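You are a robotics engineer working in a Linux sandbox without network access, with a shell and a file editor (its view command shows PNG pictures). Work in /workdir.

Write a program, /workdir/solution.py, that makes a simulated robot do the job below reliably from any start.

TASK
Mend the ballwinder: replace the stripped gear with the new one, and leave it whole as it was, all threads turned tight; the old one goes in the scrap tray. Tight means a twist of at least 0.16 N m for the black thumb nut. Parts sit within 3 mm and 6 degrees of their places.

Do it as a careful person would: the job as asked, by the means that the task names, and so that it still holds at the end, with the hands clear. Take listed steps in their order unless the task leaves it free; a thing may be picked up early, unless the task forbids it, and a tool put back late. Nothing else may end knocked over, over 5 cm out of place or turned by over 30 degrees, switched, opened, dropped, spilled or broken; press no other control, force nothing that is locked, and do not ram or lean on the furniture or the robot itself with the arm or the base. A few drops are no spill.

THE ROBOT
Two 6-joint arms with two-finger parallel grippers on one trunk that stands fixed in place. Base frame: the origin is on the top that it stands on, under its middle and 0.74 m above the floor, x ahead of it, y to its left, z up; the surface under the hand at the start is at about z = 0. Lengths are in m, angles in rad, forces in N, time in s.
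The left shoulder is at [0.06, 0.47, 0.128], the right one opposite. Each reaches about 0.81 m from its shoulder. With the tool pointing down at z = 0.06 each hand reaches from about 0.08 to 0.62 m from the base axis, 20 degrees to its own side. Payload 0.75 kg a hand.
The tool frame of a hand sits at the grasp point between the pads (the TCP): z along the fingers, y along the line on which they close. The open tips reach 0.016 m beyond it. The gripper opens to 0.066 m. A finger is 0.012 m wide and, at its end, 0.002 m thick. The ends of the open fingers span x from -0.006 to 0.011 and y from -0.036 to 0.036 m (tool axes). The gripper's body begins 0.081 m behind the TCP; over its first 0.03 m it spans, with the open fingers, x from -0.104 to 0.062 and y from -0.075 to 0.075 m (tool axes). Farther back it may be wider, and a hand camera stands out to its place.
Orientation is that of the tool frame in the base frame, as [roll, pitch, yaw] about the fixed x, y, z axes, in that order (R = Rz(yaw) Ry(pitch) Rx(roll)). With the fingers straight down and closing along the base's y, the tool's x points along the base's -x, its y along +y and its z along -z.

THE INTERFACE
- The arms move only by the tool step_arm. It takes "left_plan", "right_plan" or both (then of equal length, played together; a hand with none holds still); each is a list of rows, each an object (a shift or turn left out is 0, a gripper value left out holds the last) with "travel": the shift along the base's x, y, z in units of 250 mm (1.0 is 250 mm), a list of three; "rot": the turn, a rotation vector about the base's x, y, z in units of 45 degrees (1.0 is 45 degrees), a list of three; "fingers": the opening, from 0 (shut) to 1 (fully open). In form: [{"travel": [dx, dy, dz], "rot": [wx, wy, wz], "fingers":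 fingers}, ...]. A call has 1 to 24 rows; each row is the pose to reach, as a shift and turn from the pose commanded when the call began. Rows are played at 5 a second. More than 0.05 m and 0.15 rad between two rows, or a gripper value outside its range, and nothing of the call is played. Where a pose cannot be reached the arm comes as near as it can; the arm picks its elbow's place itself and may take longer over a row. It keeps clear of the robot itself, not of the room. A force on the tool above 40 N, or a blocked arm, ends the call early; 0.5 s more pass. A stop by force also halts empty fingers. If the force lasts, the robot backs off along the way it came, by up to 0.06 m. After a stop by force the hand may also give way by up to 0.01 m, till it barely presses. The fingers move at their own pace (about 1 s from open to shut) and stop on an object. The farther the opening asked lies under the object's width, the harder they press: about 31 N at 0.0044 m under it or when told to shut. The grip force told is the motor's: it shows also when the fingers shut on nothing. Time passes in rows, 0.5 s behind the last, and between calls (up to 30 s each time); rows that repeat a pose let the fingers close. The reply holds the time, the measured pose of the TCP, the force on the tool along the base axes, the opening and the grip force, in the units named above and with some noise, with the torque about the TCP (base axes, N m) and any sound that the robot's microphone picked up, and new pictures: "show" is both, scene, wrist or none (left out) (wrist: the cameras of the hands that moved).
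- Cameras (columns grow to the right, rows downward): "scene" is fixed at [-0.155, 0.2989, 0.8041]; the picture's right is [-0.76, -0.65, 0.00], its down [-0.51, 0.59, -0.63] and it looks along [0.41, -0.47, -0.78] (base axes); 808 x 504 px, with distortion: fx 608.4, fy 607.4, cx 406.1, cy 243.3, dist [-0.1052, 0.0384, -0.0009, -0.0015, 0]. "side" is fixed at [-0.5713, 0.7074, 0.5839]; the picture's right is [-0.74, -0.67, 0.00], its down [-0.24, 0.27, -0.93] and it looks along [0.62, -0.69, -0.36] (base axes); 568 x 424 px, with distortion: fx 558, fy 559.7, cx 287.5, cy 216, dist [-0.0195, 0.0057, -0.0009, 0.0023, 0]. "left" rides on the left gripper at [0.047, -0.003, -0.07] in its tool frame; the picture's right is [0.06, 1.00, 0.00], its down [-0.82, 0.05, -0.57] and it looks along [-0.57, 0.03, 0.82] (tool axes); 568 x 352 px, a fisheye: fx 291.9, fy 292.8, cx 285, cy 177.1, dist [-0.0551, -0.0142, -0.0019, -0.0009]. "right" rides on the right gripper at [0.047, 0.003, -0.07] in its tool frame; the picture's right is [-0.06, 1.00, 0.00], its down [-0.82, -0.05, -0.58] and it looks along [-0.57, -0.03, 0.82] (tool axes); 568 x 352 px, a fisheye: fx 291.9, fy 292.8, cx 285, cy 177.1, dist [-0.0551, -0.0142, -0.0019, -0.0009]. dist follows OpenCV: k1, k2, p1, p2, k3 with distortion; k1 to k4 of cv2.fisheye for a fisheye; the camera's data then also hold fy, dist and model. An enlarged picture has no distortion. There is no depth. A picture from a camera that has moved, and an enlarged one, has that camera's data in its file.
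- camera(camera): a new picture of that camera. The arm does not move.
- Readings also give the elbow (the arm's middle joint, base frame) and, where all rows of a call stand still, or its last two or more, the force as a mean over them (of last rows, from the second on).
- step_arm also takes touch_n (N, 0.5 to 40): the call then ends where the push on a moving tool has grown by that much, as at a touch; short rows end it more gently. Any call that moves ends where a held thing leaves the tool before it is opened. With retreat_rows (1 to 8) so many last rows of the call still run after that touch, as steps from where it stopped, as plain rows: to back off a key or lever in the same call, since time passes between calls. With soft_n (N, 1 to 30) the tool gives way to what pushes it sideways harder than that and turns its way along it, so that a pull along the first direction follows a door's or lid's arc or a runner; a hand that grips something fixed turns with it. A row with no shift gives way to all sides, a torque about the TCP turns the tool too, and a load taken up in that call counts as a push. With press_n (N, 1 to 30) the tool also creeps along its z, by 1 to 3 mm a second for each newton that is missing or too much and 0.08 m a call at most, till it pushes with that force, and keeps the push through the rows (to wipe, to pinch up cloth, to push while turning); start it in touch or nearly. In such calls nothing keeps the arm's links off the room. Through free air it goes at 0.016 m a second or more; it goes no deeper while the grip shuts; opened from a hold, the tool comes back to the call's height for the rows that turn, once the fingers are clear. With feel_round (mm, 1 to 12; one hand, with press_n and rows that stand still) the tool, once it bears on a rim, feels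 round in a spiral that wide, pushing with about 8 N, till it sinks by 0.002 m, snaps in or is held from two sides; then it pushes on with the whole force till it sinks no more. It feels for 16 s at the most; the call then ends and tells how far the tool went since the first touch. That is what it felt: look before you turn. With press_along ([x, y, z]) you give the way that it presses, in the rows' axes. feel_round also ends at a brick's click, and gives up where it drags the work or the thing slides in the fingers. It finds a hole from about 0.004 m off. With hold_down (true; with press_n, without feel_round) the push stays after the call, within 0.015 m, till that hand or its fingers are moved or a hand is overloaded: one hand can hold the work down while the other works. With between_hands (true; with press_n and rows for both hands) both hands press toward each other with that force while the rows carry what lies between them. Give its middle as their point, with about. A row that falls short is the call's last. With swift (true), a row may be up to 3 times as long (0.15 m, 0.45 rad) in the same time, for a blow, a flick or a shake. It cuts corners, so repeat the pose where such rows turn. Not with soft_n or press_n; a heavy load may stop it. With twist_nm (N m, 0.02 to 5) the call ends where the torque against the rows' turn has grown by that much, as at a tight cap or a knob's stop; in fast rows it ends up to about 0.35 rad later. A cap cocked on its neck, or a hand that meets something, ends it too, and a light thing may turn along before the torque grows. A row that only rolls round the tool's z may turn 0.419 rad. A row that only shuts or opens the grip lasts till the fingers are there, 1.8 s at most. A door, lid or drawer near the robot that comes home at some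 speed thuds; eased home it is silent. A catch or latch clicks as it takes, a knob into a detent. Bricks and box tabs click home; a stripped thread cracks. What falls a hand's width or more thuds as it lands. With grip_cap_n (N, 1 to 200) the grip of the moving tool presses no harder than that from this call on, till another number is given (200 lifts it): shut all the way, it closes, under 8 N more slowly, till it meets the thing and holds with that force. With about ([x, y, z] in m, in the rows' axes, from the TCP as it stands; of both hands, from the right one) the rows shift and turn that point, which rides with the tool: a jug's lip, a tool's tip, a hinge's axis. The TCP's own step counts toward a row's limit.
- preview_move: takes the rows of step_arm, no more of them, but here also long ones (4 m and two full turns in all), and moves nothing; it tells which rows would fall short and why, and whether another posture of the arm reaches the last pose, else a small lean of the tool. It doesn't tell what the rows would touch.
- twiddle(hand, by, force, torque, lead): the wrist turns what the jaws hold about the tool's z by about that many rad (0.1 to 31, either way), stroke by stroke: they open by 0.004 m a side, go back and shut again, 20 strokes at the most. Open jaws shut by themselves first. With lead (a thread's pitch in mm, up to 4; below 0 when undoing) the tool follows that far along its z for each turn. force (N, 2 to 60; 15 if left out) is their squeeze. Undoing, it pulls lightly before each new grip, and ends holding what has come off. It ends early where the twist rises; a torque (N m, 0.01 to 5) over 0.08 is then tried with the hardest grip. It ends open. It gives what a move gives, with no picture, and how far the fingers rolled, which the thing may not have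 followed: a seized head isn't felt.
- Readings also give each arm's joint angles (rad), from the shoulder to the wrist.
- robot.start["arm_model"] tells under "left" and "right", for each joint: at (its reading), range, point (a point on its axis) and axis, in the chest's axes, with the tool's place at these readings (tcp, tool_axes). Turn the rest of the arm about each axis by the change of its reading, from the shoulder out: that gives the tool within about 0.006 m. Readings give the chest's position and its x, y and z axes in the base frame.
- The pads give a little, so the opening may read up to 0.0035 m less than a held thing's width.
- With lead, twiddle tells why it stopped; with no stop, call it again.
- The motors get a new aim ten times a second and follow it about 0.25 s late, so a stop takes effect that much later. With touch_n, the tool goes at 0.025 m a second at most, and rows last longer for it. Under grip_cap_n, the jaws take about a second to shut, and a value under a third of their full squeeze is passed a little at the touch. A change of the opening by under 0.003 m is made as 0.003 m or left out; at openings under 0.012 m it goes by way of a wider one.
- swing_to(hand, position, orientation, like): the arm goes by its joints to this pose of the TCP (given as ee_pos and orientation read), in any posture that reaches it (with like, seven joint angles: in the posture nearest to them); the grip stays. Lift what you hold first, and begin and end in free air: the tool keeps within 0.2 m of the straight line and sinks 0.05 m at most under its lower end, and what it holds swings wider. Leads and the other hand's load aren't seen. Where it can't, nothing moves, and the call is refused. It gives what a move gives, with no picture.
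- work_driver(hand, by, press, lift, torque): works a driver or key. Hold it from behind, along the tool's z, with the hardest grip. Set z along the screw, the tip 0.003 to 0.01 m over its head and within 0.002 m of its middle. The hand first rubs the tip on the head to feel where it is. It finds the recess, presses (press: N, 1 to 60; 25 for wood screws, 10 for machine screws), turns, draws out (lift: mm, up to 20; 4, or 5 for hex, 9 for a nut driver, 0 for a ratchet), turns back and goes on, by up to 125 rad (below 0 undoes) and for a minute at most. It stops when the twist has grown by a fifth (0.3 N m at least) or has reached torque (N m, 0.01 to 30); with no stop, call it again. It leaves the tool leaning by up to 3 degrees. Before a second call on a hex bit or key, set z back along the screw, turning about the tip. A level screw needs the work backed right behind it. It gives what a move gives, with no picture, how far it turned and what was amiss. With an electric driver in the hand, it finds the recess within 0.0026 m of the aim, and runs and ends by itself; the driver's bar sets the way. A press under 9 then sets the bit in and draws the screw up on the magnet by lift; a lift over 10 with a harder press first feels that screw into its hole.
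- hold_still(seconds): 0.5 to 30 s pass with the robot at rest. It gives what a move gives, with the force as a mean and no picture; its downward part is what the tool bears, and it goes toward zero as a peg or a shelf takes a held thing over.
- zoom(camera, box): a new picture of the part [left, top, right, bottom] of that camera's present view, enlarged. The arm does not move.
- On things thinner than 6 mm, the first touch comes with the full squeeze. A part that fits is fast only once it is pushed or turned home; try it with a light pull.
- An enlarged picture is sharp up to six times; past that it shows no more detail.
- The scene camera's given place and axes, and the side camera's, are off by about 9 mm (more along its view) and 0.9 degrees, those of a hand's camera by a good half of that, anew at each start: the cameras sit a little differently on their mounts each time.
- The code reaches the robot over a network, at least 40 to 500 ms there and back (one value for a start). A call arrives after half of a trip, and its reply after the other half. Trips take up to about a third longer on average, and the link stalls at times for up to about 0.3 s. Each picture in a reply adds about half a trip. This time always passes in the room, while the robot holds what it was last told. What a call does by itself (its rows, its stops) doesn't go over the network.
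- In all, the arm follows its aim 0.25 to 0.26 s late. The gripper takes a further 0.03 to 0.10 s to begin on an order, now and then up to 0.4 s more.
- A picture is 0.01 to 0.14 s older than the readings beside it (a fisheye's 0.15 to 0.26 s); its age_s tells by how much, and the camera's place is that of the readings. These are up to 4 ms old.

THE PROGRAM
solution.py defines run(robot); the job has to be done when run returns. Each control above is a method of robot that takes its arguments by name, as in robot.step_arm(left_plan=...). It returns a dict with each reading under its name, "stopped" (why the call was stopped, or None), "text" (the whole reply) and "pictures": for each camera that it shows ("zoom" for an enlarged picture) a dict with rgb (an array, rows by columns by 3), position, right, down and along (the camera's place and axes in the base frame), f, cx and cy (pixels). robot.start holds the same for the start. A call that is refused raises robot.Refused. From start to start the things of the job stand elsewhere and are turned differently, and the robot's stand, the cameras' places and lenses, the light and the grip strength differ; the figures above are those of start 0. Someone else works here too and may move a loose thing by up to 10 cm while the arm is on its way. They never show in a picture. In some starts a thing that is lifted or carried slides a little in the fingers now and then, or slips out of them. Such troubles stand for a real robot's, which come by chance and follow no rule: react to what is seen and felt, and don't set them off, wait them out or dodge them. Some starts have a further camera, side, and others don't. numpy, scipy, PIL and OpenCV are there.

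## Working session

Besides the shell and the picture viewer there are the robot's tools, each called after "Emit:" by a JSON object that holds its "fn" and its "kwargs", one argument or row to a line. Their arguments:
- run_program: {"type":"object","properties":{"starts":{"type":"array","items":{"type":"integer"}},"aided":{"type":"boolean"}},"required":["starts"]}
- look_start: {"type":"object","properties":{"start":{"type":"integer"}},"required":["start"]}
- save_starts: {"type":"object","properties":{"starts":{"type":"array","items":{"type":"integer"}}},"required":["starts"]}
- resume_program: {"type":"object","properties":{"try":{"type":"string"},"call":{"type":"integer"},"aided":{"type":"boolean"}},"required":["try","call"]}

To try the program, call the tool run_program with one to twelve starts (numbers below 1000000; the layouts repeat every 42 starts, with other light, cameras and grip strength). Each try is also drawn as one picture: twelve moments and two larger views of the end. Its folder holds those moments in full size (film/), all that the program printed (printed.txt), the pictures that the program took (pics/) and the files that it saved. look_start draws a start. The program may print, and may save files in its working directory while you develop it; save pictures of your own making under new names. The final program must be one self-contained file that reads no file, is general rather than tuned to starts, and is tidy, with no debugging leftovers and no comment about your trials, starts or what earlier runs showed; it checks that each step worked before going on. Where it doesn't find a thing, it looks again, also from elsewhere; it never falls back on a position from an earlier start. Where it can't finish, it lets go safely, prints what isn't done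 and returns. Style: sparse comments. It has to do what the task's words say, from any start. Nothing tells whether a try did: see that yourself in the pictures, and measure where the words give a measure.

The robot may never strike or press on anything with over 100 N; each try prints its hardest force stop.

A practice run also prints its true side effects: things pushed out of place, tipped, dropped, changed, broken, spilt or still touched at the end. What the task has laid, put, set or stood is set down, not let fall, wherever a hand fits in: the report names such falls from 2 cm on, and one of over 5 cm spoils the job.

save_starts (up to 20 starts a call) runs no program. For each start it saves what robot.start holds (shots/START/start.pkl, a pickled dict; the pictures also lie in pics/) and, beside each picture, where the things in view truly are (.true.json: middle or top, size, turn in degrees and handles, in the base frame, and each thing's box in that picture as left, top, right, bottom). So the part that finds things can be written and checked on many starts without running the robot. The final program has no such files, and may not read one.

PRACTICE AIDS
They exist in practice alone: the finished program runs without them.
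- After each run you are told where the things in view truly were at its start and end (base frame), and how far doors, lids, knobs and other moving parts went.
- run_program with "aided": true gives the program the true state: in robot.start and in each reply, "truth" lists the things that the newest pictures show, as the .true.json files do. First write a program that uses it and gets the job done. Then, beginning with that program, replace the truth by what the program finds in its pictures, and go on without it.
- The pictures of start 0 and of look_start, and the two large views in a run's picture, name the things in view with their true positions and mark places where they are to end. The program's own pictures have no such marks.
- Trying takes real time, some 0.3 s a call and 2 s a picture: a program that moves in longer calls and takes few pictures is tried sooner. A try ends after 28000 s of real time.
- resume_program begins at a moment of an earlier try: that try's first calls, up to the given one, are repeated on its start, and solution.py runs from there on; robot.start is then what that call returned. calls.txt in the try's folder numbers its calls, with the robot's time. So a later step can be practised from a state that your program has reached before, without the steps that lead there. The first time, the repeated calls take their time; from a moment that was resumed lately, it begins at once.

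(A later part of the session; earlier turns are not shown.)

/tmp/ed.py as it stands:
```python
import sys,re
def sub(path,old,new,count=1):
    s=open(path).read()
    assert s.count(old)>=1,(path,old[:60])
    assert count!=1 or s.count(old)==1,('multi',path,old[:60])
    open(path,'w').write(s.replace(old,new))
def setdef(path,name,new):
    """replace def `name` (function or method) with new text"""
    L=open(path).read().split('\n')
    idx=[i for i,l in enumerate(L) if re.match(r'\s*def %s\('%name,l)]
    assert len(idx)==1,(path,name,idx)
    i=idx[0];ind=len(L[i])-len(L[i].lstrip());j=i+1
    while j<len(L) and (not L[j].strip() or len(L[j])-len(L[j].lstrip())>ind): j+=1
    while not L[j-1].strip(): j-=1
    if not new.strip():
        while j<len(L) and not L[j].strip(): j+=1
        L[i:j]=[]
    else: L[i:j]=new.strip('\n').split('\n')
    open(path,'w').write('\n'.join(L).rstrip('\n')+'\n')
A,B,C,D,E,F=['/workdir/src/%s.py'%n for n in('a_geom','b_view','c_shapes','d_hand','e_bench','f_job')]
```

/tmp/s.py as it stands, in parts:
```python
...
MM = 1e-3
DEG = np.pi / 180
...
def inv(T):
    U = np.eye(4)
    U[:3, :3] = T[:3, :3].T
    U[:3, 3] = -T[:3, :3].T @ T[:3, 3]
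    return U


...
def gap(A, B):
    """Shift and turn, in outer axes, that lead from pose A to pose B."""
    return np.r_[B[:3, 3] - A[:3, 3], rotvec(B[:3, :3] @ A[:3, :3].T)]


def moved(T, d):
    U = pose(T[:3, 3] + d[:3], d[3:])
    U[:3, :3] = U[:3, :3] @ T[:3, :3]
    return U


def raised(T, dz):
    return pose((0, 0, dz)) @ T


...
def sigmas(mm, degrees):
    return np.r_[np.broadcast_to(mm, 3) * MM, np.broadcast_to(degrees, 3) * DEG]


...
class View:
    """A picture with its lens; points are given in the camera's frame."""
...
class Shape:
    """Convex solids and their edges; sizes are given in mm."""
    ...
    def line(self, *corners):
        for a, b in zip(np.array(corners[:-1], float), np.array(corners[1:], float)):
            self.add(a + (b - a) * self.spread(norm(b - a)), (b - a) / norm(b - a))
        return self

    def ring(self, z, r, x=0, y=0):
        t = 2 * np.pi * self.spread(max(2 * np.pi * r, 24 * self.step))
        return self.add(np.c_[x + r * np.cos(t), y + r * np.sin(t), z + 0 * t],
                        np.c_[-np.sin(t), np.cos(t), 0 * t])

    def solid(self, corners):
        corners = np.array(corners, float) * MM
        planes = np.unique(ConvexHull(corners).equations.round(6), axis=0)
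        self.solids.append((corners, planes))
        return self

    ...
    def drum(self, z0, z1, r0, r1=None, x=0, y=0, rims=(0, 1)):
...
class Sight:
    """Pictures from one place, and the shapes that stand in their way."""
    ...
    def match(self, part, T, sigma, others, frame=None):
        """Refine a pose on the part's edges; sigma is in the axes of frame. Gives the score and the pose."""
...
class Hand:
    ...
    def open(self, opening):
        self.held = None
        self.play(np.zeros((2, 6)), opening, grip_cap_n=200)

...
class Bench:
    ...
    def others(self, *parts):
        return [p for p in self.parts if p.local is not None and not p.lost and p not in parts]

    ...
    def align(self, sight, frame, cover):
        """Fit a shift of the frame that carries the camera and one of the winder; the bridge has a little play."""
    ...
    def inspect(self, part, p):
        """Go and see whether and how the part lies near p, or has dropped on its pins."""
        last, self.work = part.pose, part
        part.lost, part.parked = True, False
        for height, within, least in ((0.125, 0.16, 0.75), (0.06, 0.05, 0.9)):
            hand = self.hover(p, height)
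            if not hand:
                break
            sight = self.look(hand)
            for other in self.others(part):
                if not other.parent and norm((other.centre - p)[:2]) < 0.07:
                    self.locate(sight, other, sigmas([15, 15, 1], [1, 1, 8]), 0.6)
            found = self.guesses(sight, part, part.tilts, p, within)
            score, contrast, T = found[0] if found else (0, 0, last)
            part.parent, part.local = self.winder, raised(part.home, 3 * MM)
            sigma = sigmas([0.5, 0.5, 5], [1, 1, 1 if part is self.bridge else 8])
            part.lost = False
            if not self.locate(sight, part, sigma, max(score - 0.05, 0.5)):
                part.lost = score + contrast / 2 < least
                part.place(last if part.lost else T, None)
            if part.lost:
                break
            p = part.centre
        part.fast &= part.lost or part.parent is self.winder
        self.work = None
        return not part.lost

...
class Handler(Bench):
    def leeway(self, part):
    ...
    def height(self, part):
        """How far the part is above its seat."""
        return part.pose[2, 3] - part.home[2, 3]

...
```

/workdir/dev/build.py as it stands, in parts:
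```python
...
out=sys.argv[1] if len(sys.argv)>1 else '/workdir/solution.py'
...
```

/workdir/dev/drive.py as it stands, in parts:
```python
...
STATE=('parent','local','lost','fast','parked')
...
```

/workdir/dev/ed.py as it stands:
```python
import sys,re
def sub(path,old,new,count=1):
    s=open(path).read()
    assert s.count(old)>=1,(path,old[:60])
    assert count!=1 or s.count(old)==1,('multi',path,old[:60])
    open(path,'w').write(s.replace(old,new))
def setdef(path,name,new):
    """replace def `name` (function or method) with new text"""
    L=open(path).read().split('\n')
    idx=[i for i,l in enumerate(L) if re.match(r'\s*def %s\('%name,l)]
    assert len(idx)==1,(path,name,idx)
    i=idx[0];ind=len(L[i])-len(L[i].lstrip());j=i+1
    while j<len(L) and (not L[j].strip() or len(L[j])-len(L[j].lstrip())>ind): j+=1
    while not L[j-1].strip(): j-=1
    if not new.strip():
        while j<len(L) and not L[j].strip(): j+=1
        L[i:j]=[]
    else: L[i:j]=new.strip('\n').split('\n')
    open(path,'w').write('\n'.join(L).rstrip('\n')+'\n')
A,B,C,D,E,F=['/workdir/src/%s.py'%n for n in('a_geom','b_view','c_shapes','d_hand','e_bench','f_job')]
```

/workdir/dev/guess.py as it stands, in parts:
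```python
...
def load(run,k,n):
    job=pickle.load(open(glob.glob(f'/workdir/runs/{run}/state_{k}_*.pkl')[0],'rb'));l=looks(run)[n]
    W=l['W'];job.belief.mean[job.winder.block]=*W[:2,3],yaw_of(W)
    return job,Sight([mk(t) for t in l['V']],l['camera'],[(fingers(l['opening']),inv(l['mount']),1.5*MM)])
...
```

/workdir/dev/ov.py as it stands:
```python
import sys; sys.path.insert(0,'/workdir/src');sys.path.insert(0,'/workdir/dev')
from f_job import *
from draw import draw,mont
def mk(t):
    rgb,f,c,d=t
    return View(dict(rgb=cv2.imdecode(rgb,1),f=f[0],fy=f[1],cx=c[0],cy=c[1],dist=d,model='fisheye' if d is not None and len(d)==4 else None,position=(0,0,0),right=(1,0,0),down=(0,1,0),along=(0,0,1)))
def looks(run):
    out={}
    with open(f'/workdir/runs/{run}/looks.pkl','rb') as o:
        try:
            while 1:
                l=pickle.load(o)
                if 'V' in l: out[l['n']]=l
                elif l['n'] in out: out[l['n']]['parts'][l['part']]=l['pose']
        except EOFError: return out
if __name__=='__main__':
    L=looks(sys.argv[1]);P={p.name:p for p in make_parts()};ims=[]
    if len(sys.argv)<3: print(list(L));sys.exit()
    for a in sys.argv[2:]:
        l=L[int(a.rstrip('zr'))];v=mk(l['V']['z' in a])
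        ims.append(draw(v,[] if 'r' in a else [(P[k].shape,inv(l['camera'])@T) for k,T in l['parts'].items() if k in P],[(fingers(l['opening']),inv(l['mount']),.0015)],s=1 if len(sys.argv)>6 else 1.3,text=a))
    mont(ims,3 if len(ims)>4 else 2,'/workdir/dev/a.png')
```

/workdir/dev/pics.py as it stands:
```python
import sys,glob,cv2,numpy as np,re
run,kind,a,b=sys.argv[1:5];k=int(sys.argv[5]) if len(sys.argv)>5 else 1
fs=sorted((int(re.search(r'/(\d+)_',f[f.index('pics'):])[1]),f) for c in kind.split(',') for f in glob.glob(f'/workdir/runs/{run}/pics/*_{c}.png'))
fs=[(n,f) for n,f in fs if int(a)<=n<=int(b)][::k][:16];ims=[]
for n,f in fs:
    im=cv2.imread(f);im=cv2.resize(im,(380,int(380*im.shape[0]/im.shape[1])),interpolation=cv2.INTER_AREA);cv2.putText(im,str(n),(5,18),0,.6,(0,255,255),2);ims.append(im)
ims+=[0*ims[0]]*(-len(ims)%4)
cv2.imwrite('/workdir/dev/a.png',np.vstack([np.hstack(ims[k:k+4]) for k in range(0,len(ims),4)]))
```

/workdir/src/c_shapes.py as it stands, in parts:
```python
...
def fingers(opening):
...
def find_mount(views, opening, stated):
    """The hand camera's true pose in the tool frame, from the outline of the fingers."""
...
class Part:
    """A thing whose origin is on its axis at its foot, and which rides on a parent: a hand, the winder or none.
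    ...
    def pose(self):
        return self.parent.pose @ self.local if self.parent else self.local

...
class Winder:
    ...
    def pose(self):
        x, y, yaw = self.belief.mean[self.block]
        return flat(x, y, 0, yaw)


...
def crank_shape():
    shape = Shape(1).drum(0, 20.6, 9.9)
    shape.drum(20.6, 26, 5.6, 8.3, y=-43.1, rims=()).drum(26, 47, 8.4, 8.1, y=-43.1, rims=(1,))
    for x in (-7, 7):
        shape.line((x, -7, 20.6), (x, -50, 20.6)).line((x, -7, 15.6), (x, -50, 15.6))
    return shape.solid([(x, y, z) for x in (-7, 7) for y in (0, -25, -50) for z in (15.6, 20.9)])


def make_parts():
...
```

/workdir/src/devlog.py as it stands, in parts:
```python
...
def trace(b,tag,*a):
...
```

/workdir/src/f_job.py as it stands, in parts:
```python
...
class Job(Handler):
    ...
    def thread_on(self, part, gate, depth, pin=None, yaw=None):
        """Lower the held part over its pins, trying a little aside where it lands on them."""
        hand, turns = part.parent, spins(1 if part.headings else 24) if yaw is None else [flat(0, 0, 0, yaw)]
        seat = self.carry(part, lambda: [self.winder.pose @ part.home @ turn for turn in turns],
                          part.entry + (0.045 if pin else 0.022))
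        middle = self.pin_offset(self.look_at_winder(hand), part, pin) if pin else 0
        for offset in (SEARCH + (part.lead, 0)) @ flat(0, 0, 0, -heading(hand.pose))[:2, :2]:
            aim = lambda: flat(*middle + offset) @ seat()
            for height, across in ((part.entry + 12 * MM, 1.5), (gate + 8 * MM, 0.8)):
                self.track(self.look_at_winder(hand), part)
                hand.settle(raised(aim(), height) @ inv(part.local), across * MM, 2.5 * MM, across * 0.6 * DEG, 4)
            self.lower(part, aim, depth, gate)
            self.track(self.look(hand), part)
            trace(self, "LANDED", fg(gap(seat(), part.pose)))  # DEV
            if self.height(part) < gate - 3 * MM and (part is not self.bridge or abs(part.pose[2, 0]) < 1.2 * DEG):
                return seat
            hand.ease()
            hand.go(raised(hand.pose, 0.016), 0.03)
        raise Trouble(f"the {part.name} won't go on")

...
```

```bash
cd /workdir && cat > dev/held.py <<'EOF'
import sys,re,glob,warnings; sys.path.insert(0,'/workdir/dev');warnings.simplefilter('ignore')
from ov import *
np.set_printoptions(suppress=True,linewidth=200,precision=1)
P={p.name:p for p in make_parts()}
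def old():
    shape = Shape(1).drum(0, 20.4, 9.9).drum(20.7, 46.3, 8.3, y=-44)
    for x in (-7, 7): shape.line((x, -7, 20.7), (x, -50, 20.7)).line((x, -7, 16), (x, -50, 16))
    return shape.solid([(x, y, z) for x in (-7, 7) for y in (0, -25, -50) for z in (16, 20.7)])
shapes=dict(old=old(),new=crank_shape(),foot=crank_shape().ring(21,5.6,y=-43.1),seam=crank_shape().ring(15.6,9.9),both=crank_shape().ring(21,5.6,y=-43.1).ring(15.6,9.9))
def held(run):
    L=looks(run);step=0;up=False;ns=[]
    for ln in open(f'runs/{run}/trace.txt'):
        if m:=re.search(r'===== (\d+) ',ln): step=int(m[1])
        if step!=11: continue
        if 'hand up' in ln: ns=[]
        if 'locate crank' in ln and int(ln.split()[0]) not in ns: ns.append(int(ln.split()[0]))
        if 'LANDED' in ln: return [L[n] for n in ns]
    return []
if __name__=='__main__':
    tot={k:[] for k in shapes}
    for run in sys.argv[1:]:
        ls=held(run)[:-1]
        if not ls: continue
        S=[(Sight([mk(v) for v in l['V']],l['mount'],[(fingers(l['opening']),inv(l['mount']),.0015)]),l['mount']@inv(l['camera'])@l['parts']['crank']) for l in ls];out=[]
        for name,sh in shapes.items():
            rng=np.random.default_rng(1);part=Part('crank','red',sh);R=[]
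            for s,_ in S:
                for k in range(3):
                    T0=moved(S[0][1],rng.normal(0,sigmas([1,.1,1.5],[.3,2,1])))
                    sc,T=s.match(part,T0,sigmas([3,.5,3],[1.2,5,7]),[],np.eye(4));R.append(np.r_[gap(S[0][1],T)[[0,2,4]]/[MM,MM,DEG],sc*100])
            R=np.array(R);tot[name].append(np.r_[R.std(0)[:3],R.mean(0),abs(R[:,1]-np.median(R[:,1])).max()]);out.append('%s z %.1f..%.1f'%(name,R[:,1].min(),R[:,1].max()))
        print(run,*out,sep=' | ')
    np.set_printoptions(precision=2)
    for k in tot: print(k,np.mean(tot[k],0),np.max(tot[k],0))
EOF
grep -B32 "LANDED.*10\.[05]" runs/055_start19[68]/trace.txt | grep "locate\|LANDED" | cut -c20-150; time python3 dev/held.py $(ls runs | grep -E '^05[25]_')
```

```text
race.txt-1222 locate crank [1.0 -2.6 0.4 0.6 0.1 -1.0] 0.80 0.62 True true-est [1.8 -1.8 -0.9] tilt 4
race.txt-1227 locate crank [-0.2 0.2 0.2 -0.4 -0.4 0.5] 0.76 0.61 True true-est [2.2 -1.8 -1.3] tilt 4
race.txt-1231 locate crank [-0.4 0.2 0.0 0.2 -0.1 0.2] 0.73 0.59 True true-est [2.4 -1.7 -1.2] tilt 4
race.txt-1235 locate crank [-0.5 -0.3 -1.3 -0.1 -0.3 0.0] 0.75 0.64 True true-est [2.3 -1.3 -0] tilt 4
race.txt-1242 locate crank [0.1 -0.1 -0.7 -0.3 0.0 0.1] 0.74 0.61 True true-est [1.7 -1.9 0.2] tilt 3
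race.txt-1250 locate crank [0.1 0.1 0.4 0.3 0.4 0.1] 0.66 0.58 True true-est [0.1 0.7 0.2] tilt 1
race.txt-1254 locate crank [0.0 0.0 0.0 0.2 0.0 -0.0] 0.71 0.60 True true-est [0.8 0.3 0.8] tilt 1
race.txt-1261 locate crank [-3.2 -0.3 -2.5 -0.5 2.8 0.3] 0.49 0.59 True true-est [-0 1.7 2.2] tilt 1
race.txt:1261 LANDED [-2.4 -1.4 10.5 -0.4 3.7 0.3]
race.txt-1596 locate crank [-3.1 -1.1 0.6 -1.0 0.2 0.2] 0.79 0.63 True true-est [0 2.1 -0.1] tilt 21
race.txt-1600 locate crank [0.5 0.1 1.0 -0.1 0.5 0.2] 0.72 0.64 True true-est [0.4 1.1 -0.9] tilt 21
race.txt-1605 locate crank [-0.7 0.5 0.1 0.2 -0.2 -0.2] 0.74 0.66 True true-est [0.8 1.9 -1.2] tilt 21
race.txt-1615 locate crank [1.9 1.8 -4.3 1.4 -2.4 -1.6] 0.61 0.66 True true-est [2.1 1 1.9] tilt 21
race.txt-1624 locate crank [-0.5 0.0 -0.5 0.0 1.5 -0.1] 0.55 0.66 True true-est [-0.8 1.8 1.7] tilt 3
race.txt-1628 locate crank [-0.5 -0.0 -0.6 -0.1 0.8 -0.0] 0.57 0.66 True true-est [-0.1 2.1 2.5] tilt 4
race.txt-1644 locate crank [-0.1 0.0 0.1 0.1 -0.0 -0.1] 0.53 0.66 True true-est [0.3 2.8 3] tilt 5
race.txt:1644 LANDED [0.1 -1.1 10.0 -0.1 -0.0 -0.3]
052_start139 | old z 0.1..1.0 | new z 0.4..0.9 | foot z 0.4..0.9 | seam z 0.3..0.7 | both z 0.4..0.7
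052_start141 | old z 0.0..3.4 | new z 0.4..0.6 | foot z 0.1..0.8 | seam z 0.4..0.9 | both z 0.4..0.7
052_start147 | old z -0.1..0.5 | new z 0.1..0.4 | foot z 0.1..0.4 | seam z 0.4..0.7 | both z 0.4..1.2
052_start150 | old z -0.2..0.2 | new z -0.9..2.4 | foot z -1.5..0.4 | seam z -0.4..2.1 | both z -0.5..2.0
052_start151 | old z -0.2..1.1 | new z -0.0..0.6 | foot z -0.1..0.4 | seam z -0.1..0.7 | both z -0.1..0.5
052_start152 | old z -0.0..0.3 | new z 0.2..0.3 | foot z 0.2..0.3 | seam z 0.2..0.5 | both z 0.1..0.5
052_start153 | old z -0.6..0.2 | new z -0.4..0.3 | foot z -0.4..0.3 | seam z -0.5..0.3 | both z -0.6..0.3
052_start154 | old z 0.0..0.8 | new z 0.7..2.4 | foot z 0.4..2.3 | seam z 0.4..1.0 | both z -0.0..1.0
052_start155 | old z 0.3..0.6 | new z 0.6..0.8 | foot z 0.3..0.8 | seam z 0.6..1.0 | both z 0.4..1.0
052_start156 | old z -0.0..0.3 | new z -0.1..0.3 | foot z -0.2..0.2 | seam z 0.1..0.6 | both z 0.2..0.6
052_start160 | old z -0.3..1.0 | new z -0.1..1.2 | foot z -0.1..1.2 | seam z 1.1..1.4 | both z -0.2..1.5
052_start161 | old z -0.5..0.1 | new z -0.5..0.1 | foot z -0.6..-0.1 | seam z -0.6..0.2 | both z -0.6..0.1
055_start192 | old z -1.1..0.1 | new z -0.9..0.1 | foot z -0.9..0.1 | seam z -0.9..0.1 | both z -1.0..0.1
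055_start194 | old z -1.3..-0.1 | new z -1.8..0.4 | foot z -1.8..0.4 | seam z -0.9..0.2 | both z -0.9..0.2
055_start195 | old z -0.2..0.4 | new z 0.0..0.2 | foot z 0.0..0.2 | seam z 0.0..0.4 | both z 0.0..0.4
055_start196 | old z -0.8..0.4 | new z -0.5..0.4 | foot z -0.5..1.8 | seam z -0.6..0.9 | both z -0.6..1.5
055_start198 | old z -2.6..0.9 | new z -2.5..1.1 | foot z -2.6..0.6 | seam z -2.7..-1.9 | both z -2.8..0.2
055_start199 | old z -1.5..0.9 | new z -1.6..1.9 | foot z -1.6..1.7 | seam z -0.3..1.4 | both z -0.6..1.4
old [ 0.34  0.39  0.8  -0.13  0.09 -0.26 61.5   0.93] [ 2.33  1.03  3.95  0.23  0.68  0.83 68.32  3.22]
new [ 0.33  0.41  0.8  -0.14  0.21 -0.28 65.14  0.91] [ 1.73  1.32  2.07  0.43  1.11  0.99 72.02  2.99]
foot [ 0.37  0.45  0.76 -0.2   0.16 -0.46 60.83  0.87] [ 1.79  1.4   1.92  0.76  1.65  0.96 67.38  2.88]
seam [ 0.15  0.29  0.36  0.    0.16 -0.38 69.46  0.58] [ 1.01  0.74  1.02  3.28  1.27  2.86 78.32  2.06]
both [ 0.26  0.39  0.5  -0.04  0.12 -0.56 65.32  0.88] [ 1.27  1.37  1.54  2.42  1.08  1.31 73.13  2.95]
real	0m44.060s
user	1m26.066s
sys	0m0.562s
```

```bash
cd /workdir && sed -i 's/^shapes=dict.*/shapes={str(z):crank_shape().ring(z,9.9) for z in (14.8,15.2,15.6,16,16.4)}/' dev/held.py && python3 dev/held.py $(ls runs | grep -E '^05[025]_') | tail -5
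```

```text
14.8 [ 0.26  0.39  0.78 -0.08  0.18 -0.21 68.67  0.78] [ 1.36  1.13  2.14  2.37  1.02  2.   76.55  2.69]
15.2 [ 0.21  0.33  0.6  -0.08  0.21 -0.22 67.77  0.67] [ 1.07  0.87  1.89  2.74  1.13  2.51 75.78  2.28]
15.6 [ 0.17  0.3   0.36 -0.1   0.26 -0.37 69.13  0.59] [ 1.01  0.88  1.29  3.28  1.27  2.86 78.32  2.06]
16 [ 0.28  0.39  0.45 -0.16  0.31 -0.66 69.45  0.79] [ 1.41  1.1   1.42  2.93  1.17  1.96 76.69  2.49]
16.4 [ 0.31  0.41  0.55 -0.22  0.39 -0.92 67.64  0.89] [ 1.41  1.01  1.46  2.72  1.27  1.55 75.67  2.5 ]
```

```bash
cd /workdir && cat runs/056_start231/printed.txt | head -3; ls runs/056_start231/film; grep -n "camera" runs/056_start231/calls.txt | wc -l; ls runs/056_start231/pics | grep scene.png | sort -n | tr '\n' ' '
```

```text
Setback: the nut by the cone came off its stud.
Setback: the nut by the cone slipped out of the fingers.
Setback: there was no room round the nut by the cone.
00_0s.png
01_89s.png
02_288s.png
03_572s.png
04_814s.png
05_1187s.png
06_1646s.png
07_1976s.png
08_2273s.png
09_2666s.png
10_3328s.png
11_3665s.png
394
000_scene.png 010_scene.png 011_scene.png 039_scene.png 112_scene.png 304_scene.png 378_scene.png 534_scene.png 584_scene.png 643_scene.png 715_scene.png 775_scene.png 920_scene.png 1001_scene.png 1029_scene.png 1057_scene.png 1236_scene.png 1400_scene.png 1579_scene.png 1759_scene.png 1946_scene.png 2114_scene.png 2294_scene.png 2632_scene.png 2704_scene.png 2803_scene.png 
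```

```bash
cd /workdir && python3 - <<'EOF'
import sys; sys.path.insert(0,'dev')
from ed import *
sub(C,"shape = Shape(1).drum(0, 20.6, 9.9)\n","shape = Shape(1).drum(0, 20.6, 9.9).ring(15.6, 9.9)\n")
sub(F,"""            if self.height(part) < gate - 3 * MM and (part is not self.bridge or abs(part.pose[2, 0]) < 1.2 * DEG):
""","""            entered = gate - self.height(part) > (6 if part in (self.cone, self.crank) else 3) * MM
            if entered and (part is not self.bridge or abs(part.pose[2, 0]) < 1.2 * DEG):
""")
EOF
cat > dev/replay.py <<'EOF'
import sys,json,glob,warnings; sys.path.insert(0,'/workdir/dev');warnings.simplefilter('ignore')
from ov import *
from drive import STATE
def pic(path):
    d=json.load(open(path[:-3]+'json'));d['rgb']=cv2.imread(path)[...,::-1];return View(d)
def state(run,k,W):
    job=pickle.load(open(glob.glob(f'/workdir/runs/{run}/state_{k}_*.pkl')[0],'rb'));job.belief.mean[job.winder.block]=W[0],W[1],W[2]*DEG
    for p,q in zip(job.parts,make_parts()): p.__dict__.update({a:b for a,b in q.__dict__.items() if a not in STATE})
    return job
def sight(job,run,n,opening=.066):
    z=f'/workdir/runs/{run}/pics/{n:03d}_zoom.png';w,=glob.glob(f'/workdir/runs/{run}/pics/{n-1:03d}_*.png')
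    h=job.hands['right' in w];V=[pic(w),pic(z)];m=find_mount(V,opening,h.stated_mount);m=h.mount if m is None else m
    s=Sight(V,V[0].stated,[(fingers(opening),inv(m),.0015)])
    for sg in (sigmas(10,3),sigmas(3,1)):
        x,_,sc=job.align(s,s.camera,np.diag(np.r_[sg,[1e-4]*3]**2));s.camera=moved(s.camera,x[:6])
    s.score=sc;return s
EOF
python3 - <<'EOF'
import sys; sys.path.insert(0,'/workdir/dev')
from replay import *
job=state('055_start196',11,(.139,.049,-90));c=job.crank
for n in (1316,1325,1335):
    s=sight(job,'056_start221',n);print(n,'%.2f'%s.score)
    for h,sg in ((3,sigmas([.5,.5,5],[1,1,8])),(6,sigmas([.5,.5,6],[1,1,8])),(6,sigmas([.5,.5,6],[2,2,15])),(12,sigmas([.5,.5,5],[2,2,8])),(12,sigmas([.5,.5,5],[3,3,15]))):
        T0=job.winder.pose@raised(c.home,h*MM);sc,T=s.match(c,T0,sg,job.others(c,job.tray));print('  ',h,'%.2f'%sc,fg(gap(job.winder.pose@c.home,T)))
EOF
```

```text
1316 0.74
   3 0.35 [-0.3 -0.1 4.5 0.4 -1.3 -23.2]
   6 0.36 [-0.3 -0.0 4.6 0.4 -1.3 -23.1]
   6 0.42 [0.1 0.1 5.0 0.1 -3.3 -22.0]
   12 0.43 [0.1 0.1 5.1 -0.0 -3.4 -21.8]
   12 0.45 [0.1 0.1 5.0 0.2 -3.5 -21.9]
1325 0.80
   3 0.40 [-0.5 -0.1 -0.5 -0.2 -1.8 -21.4]
   6 0.37 [-0.5 -0.1 -2.7 0.1 -1.6 -19.9]
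   6 0.38 [-0.2 -0.0 4.3 -1.6 -3.3 -22.1]
   12 0.38 [-0.2 0.1 5.2 -2.0 -3.4 -21.9]
   12 0.31 [-0.2 -0.1 6.4 -3.8 -3.5 -21.4]
1335 0.75
   3 0.43 [-0.5 0.2 6.6 -0.1 -1.0 -22.6]
   6 0.43 [-0.5 0.3 6.8 -0.1 -1.0 -22.6]
   6 0.57 [-0.1 -0.0 6.1 0.6 -4.7 -21.6]
   12 0.59 [0.1 0.0 6.4 0.2 -5.0 -21.4]
   12 0.65 [0.5 -0.3 7.3 -1.2 -6.9 -20.9]
```

```bash
cd /workdir && python3 - <<'EOF'
import sys; sys.path.insert(0,'/workdir/dev')
from replay import *
job=state('055_start196',11,(.139,.049,-90));c=job.crank
for n in (1305,1316,1325,1330,1335):
    s=sight(job,'056_start221',n,.031 if n==1305 else .066);print(n,'%.2f'%s.score)
    for h,sg in ((3,sigmas([1.5,1.5,5],[5,5,15])),(3,sigmas([1,1,5],[8,8,15])),(3,3*job.leeway(job.cone) if 0 else 3*sigmas(1,[1.5,1.5,7]))):
        T0=job.winder.pose@raised(c.home,h*MM);sc,T=s.match(c,T0,sg,job.others(c,job.tray));print('  ',h,'%.2f'%sc,fg(gap(job.winder.pose@c.home,T)))
EOF
python3 dev/pics.py 056_start231 zoom 925 1060
```

```text
1305 0.50
   3 0.66 [0.6 -0.9 5.2 -3.8 -7.9 -20.4]
   3 0.63 [0.6 -0.9 5.2 -3.8 -8.0 -20.3]
   3 0.66 [0.6 -0.9 5.2 -3.8 -7.9 -20.4]
1316 0.74
   3 0.71 [0.8 0.3 5.5 -0.1 -6.5 -19.9]
   3 0.71 [0.8 0.3 5.4 -0.1 -6.6 -19.8]
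   3 0.51 [1.1 -1.9 3.1 -0.9 -5.6 -20.6]
1325 0.80
   3 0.30 [-1.5 -2.5 7.5 -12.8 -3.0 -21.0]
   3 0.29 [-1.2 -1.7 9.1 -11.9 -4.4 -20.7]
   3 0.39 [-1.0 -2.0 4.0 -7.7 -2.2 -21.4]
1330 0.77
   3 0.83 [0.5 -0.4 5.2 -2.1 -5.2 -19.9]
   3 0.82 [0.4 -0.2 5.5 -2.3 -5.1 -20.0]
   3 0.84 [1.1 -1.7 4.3 -2.1 -5.5 -19.6]
1335 0.75
   3 0.67 [0.7 -0.5 6.6 -1.1 -8.2 -20.2]
   3 0.68 [0.7 -0.4 6.7 -1.2 -8.3 -20.1]
   3 0.70 [0.5 -0.8 5.2 -0.4 -8.1 -20.2]
```

View /workdir/dev/a.png

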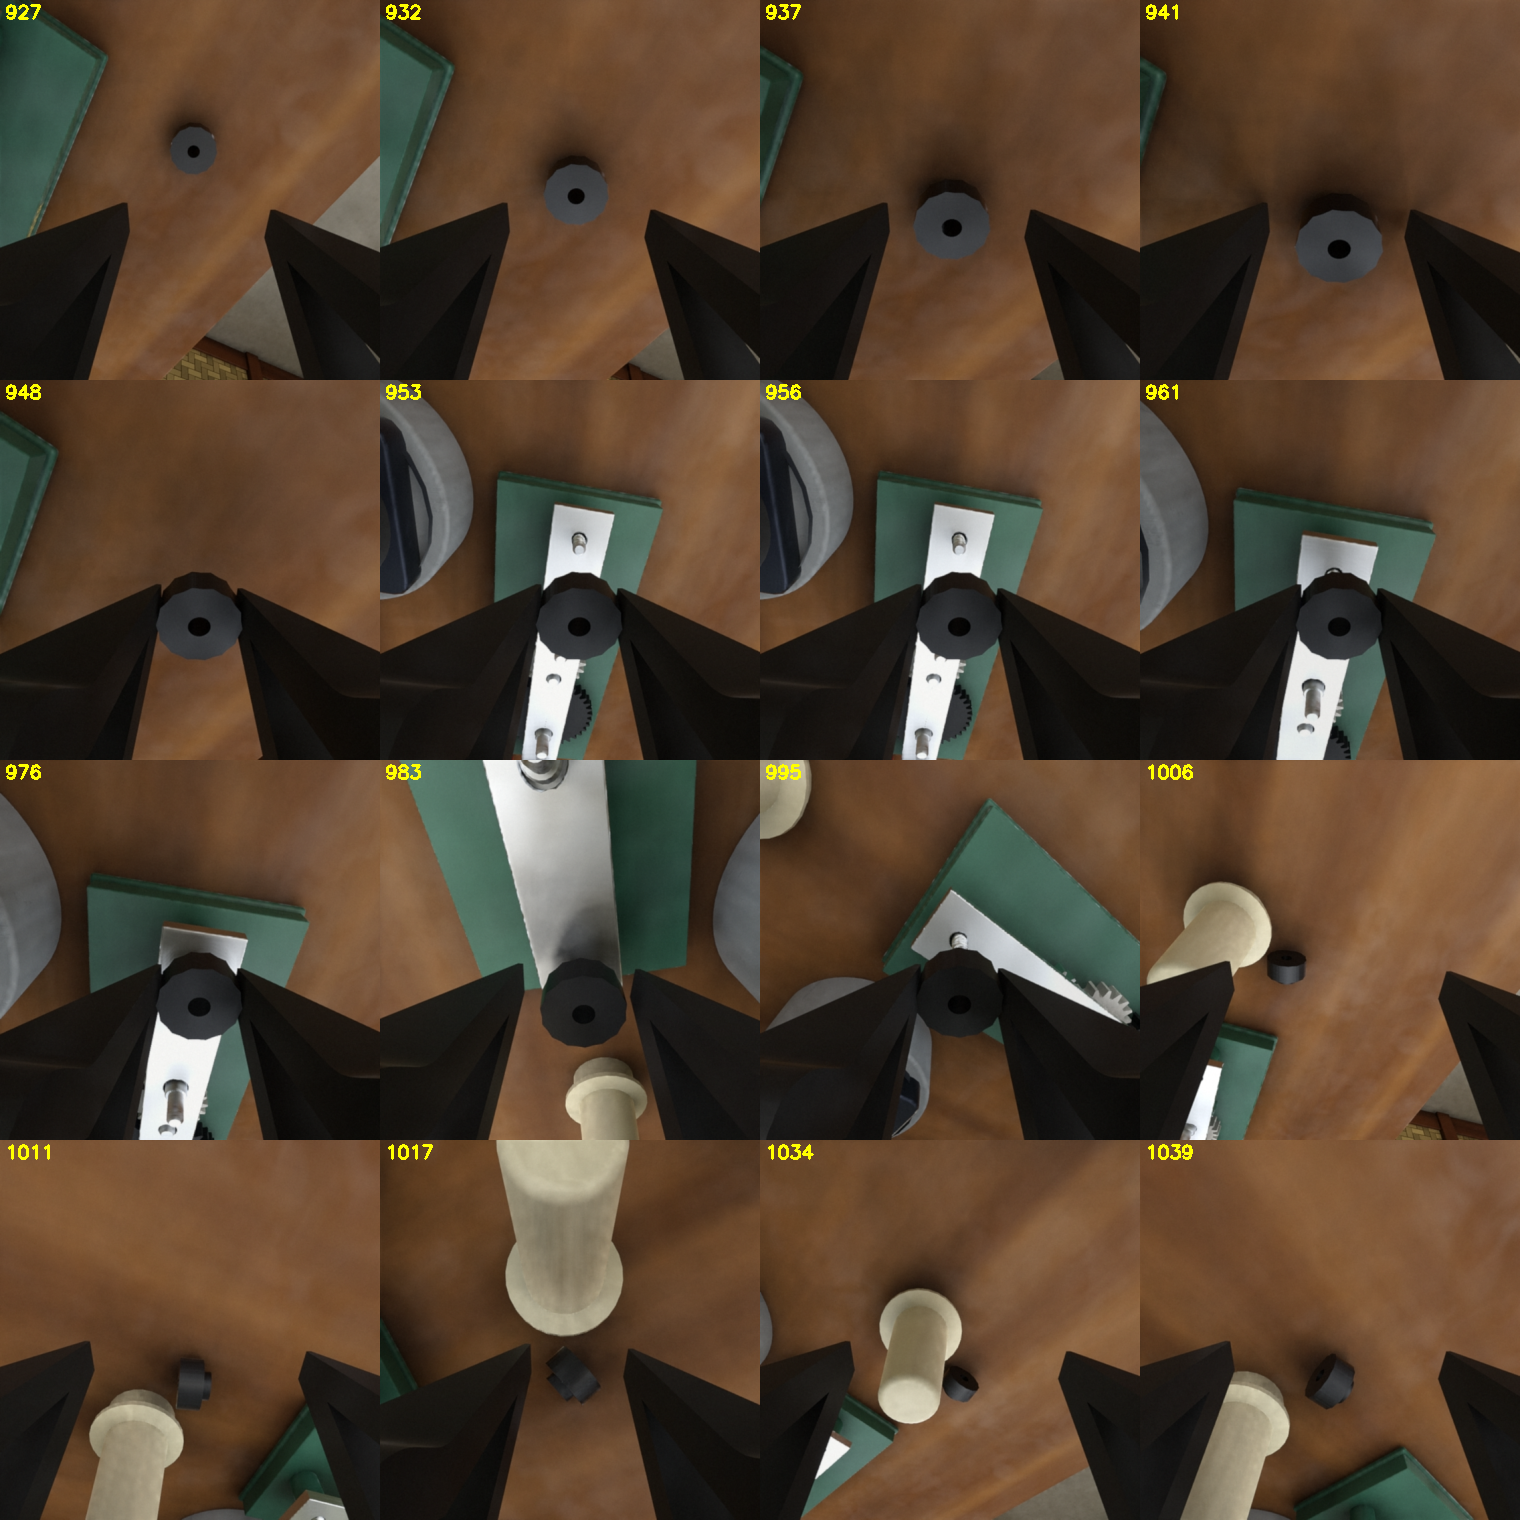

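```bash
cd /workdir && python3 - <<'EOF'
import sys; sys.path.insert(0,'dev')
from ed import *
sub(E,"""            sigma = sigmas([0.5, 0.5, 5], [1, 1, 1 if part is self.bridge else 8])
""","""            sigma = sigmas([0.5, 0.5, 5], [1, 1, 1 if part is self.bridge else 8])
            if part in (self.cone, self.crank):  # they hang askew till they are pressed home
                sigma = sigmas([1.5, 1.5, 5], [5, 5, 15])
""")
EOF
python3 dev/pics.py 056_start231 zoom 1060 1180
```

```text
(no output)
```

View /workdir/dev/a.png

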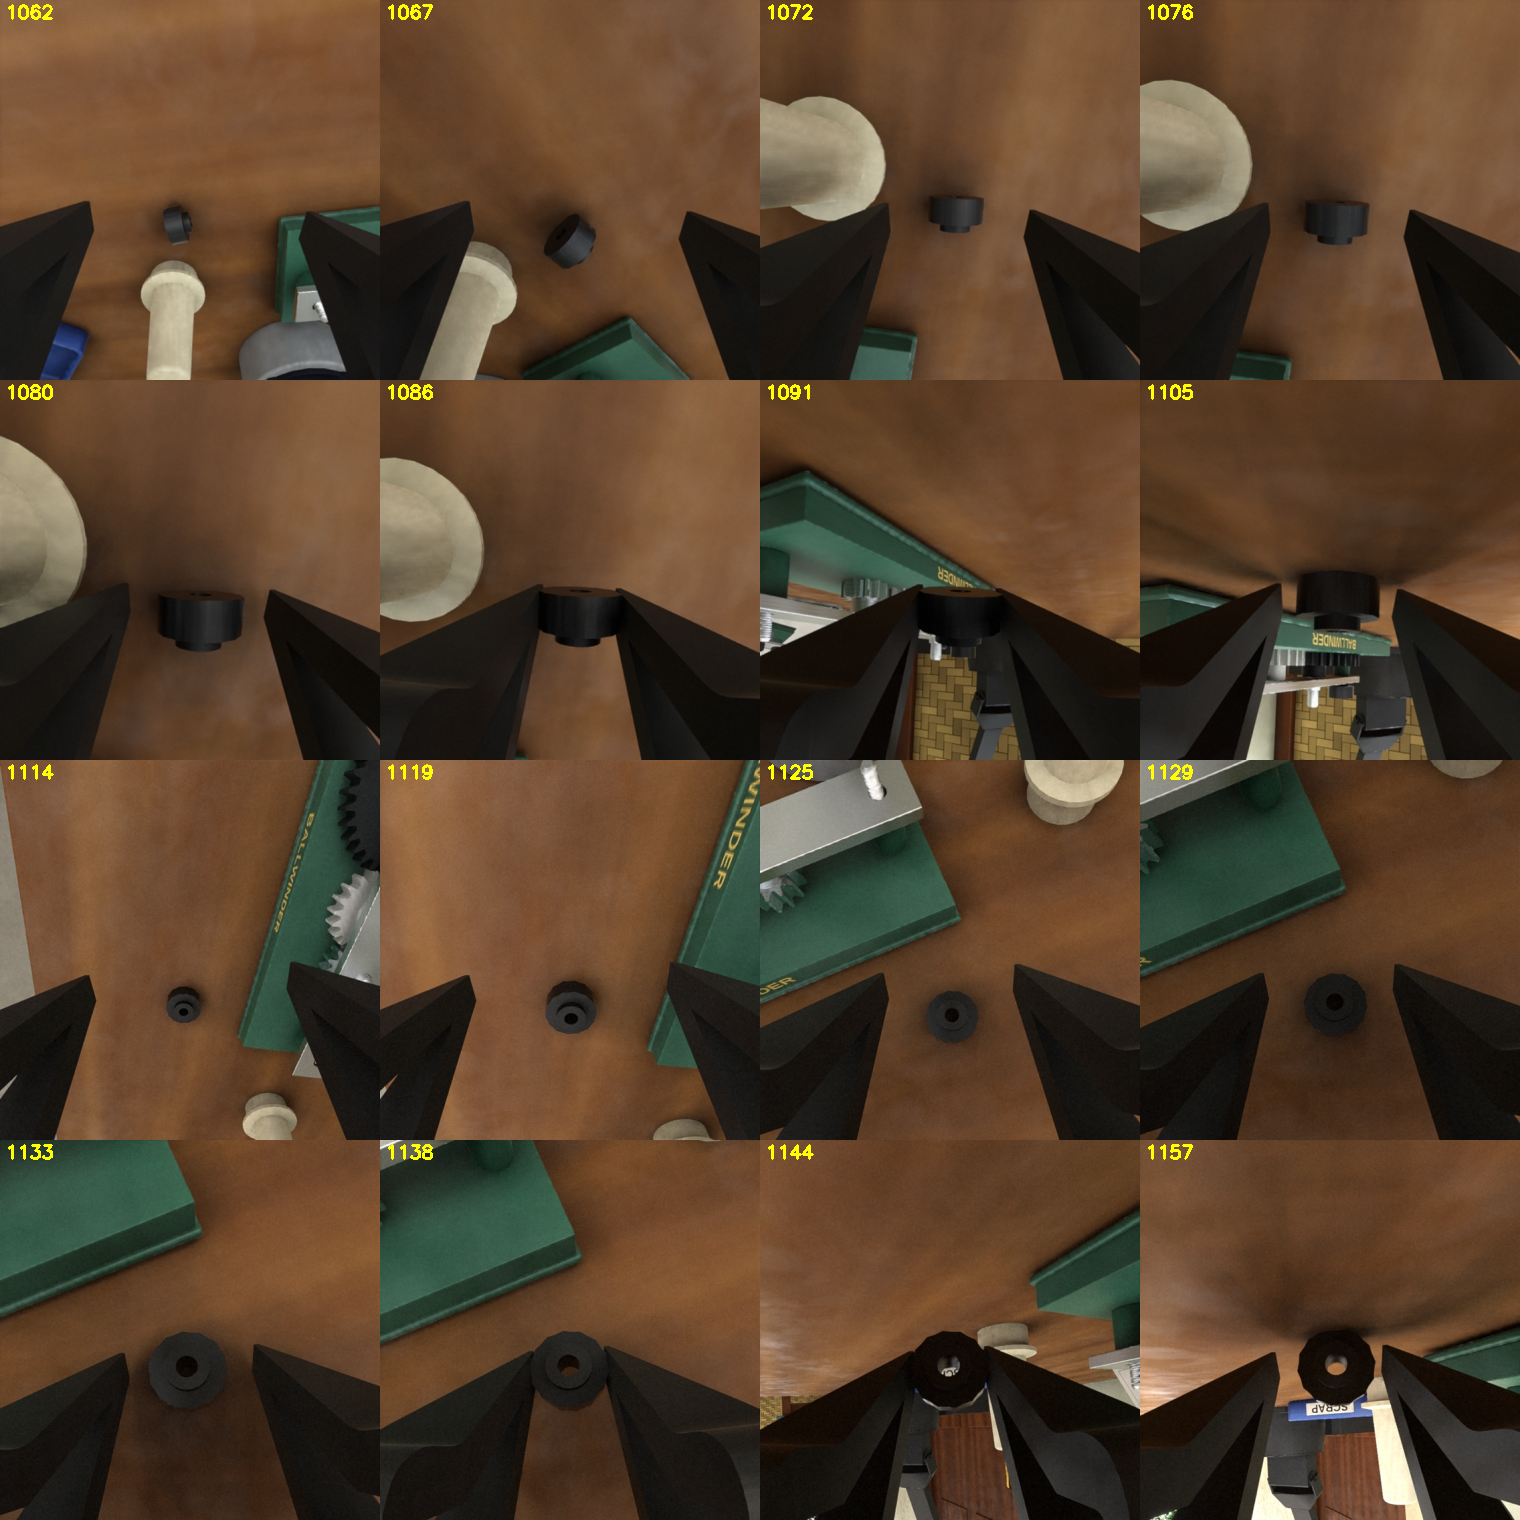

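```bash
cd /workdir && python3 dev/pics.py 056_start231 zoom 1160 1400 2
```

```text
(no output)
```

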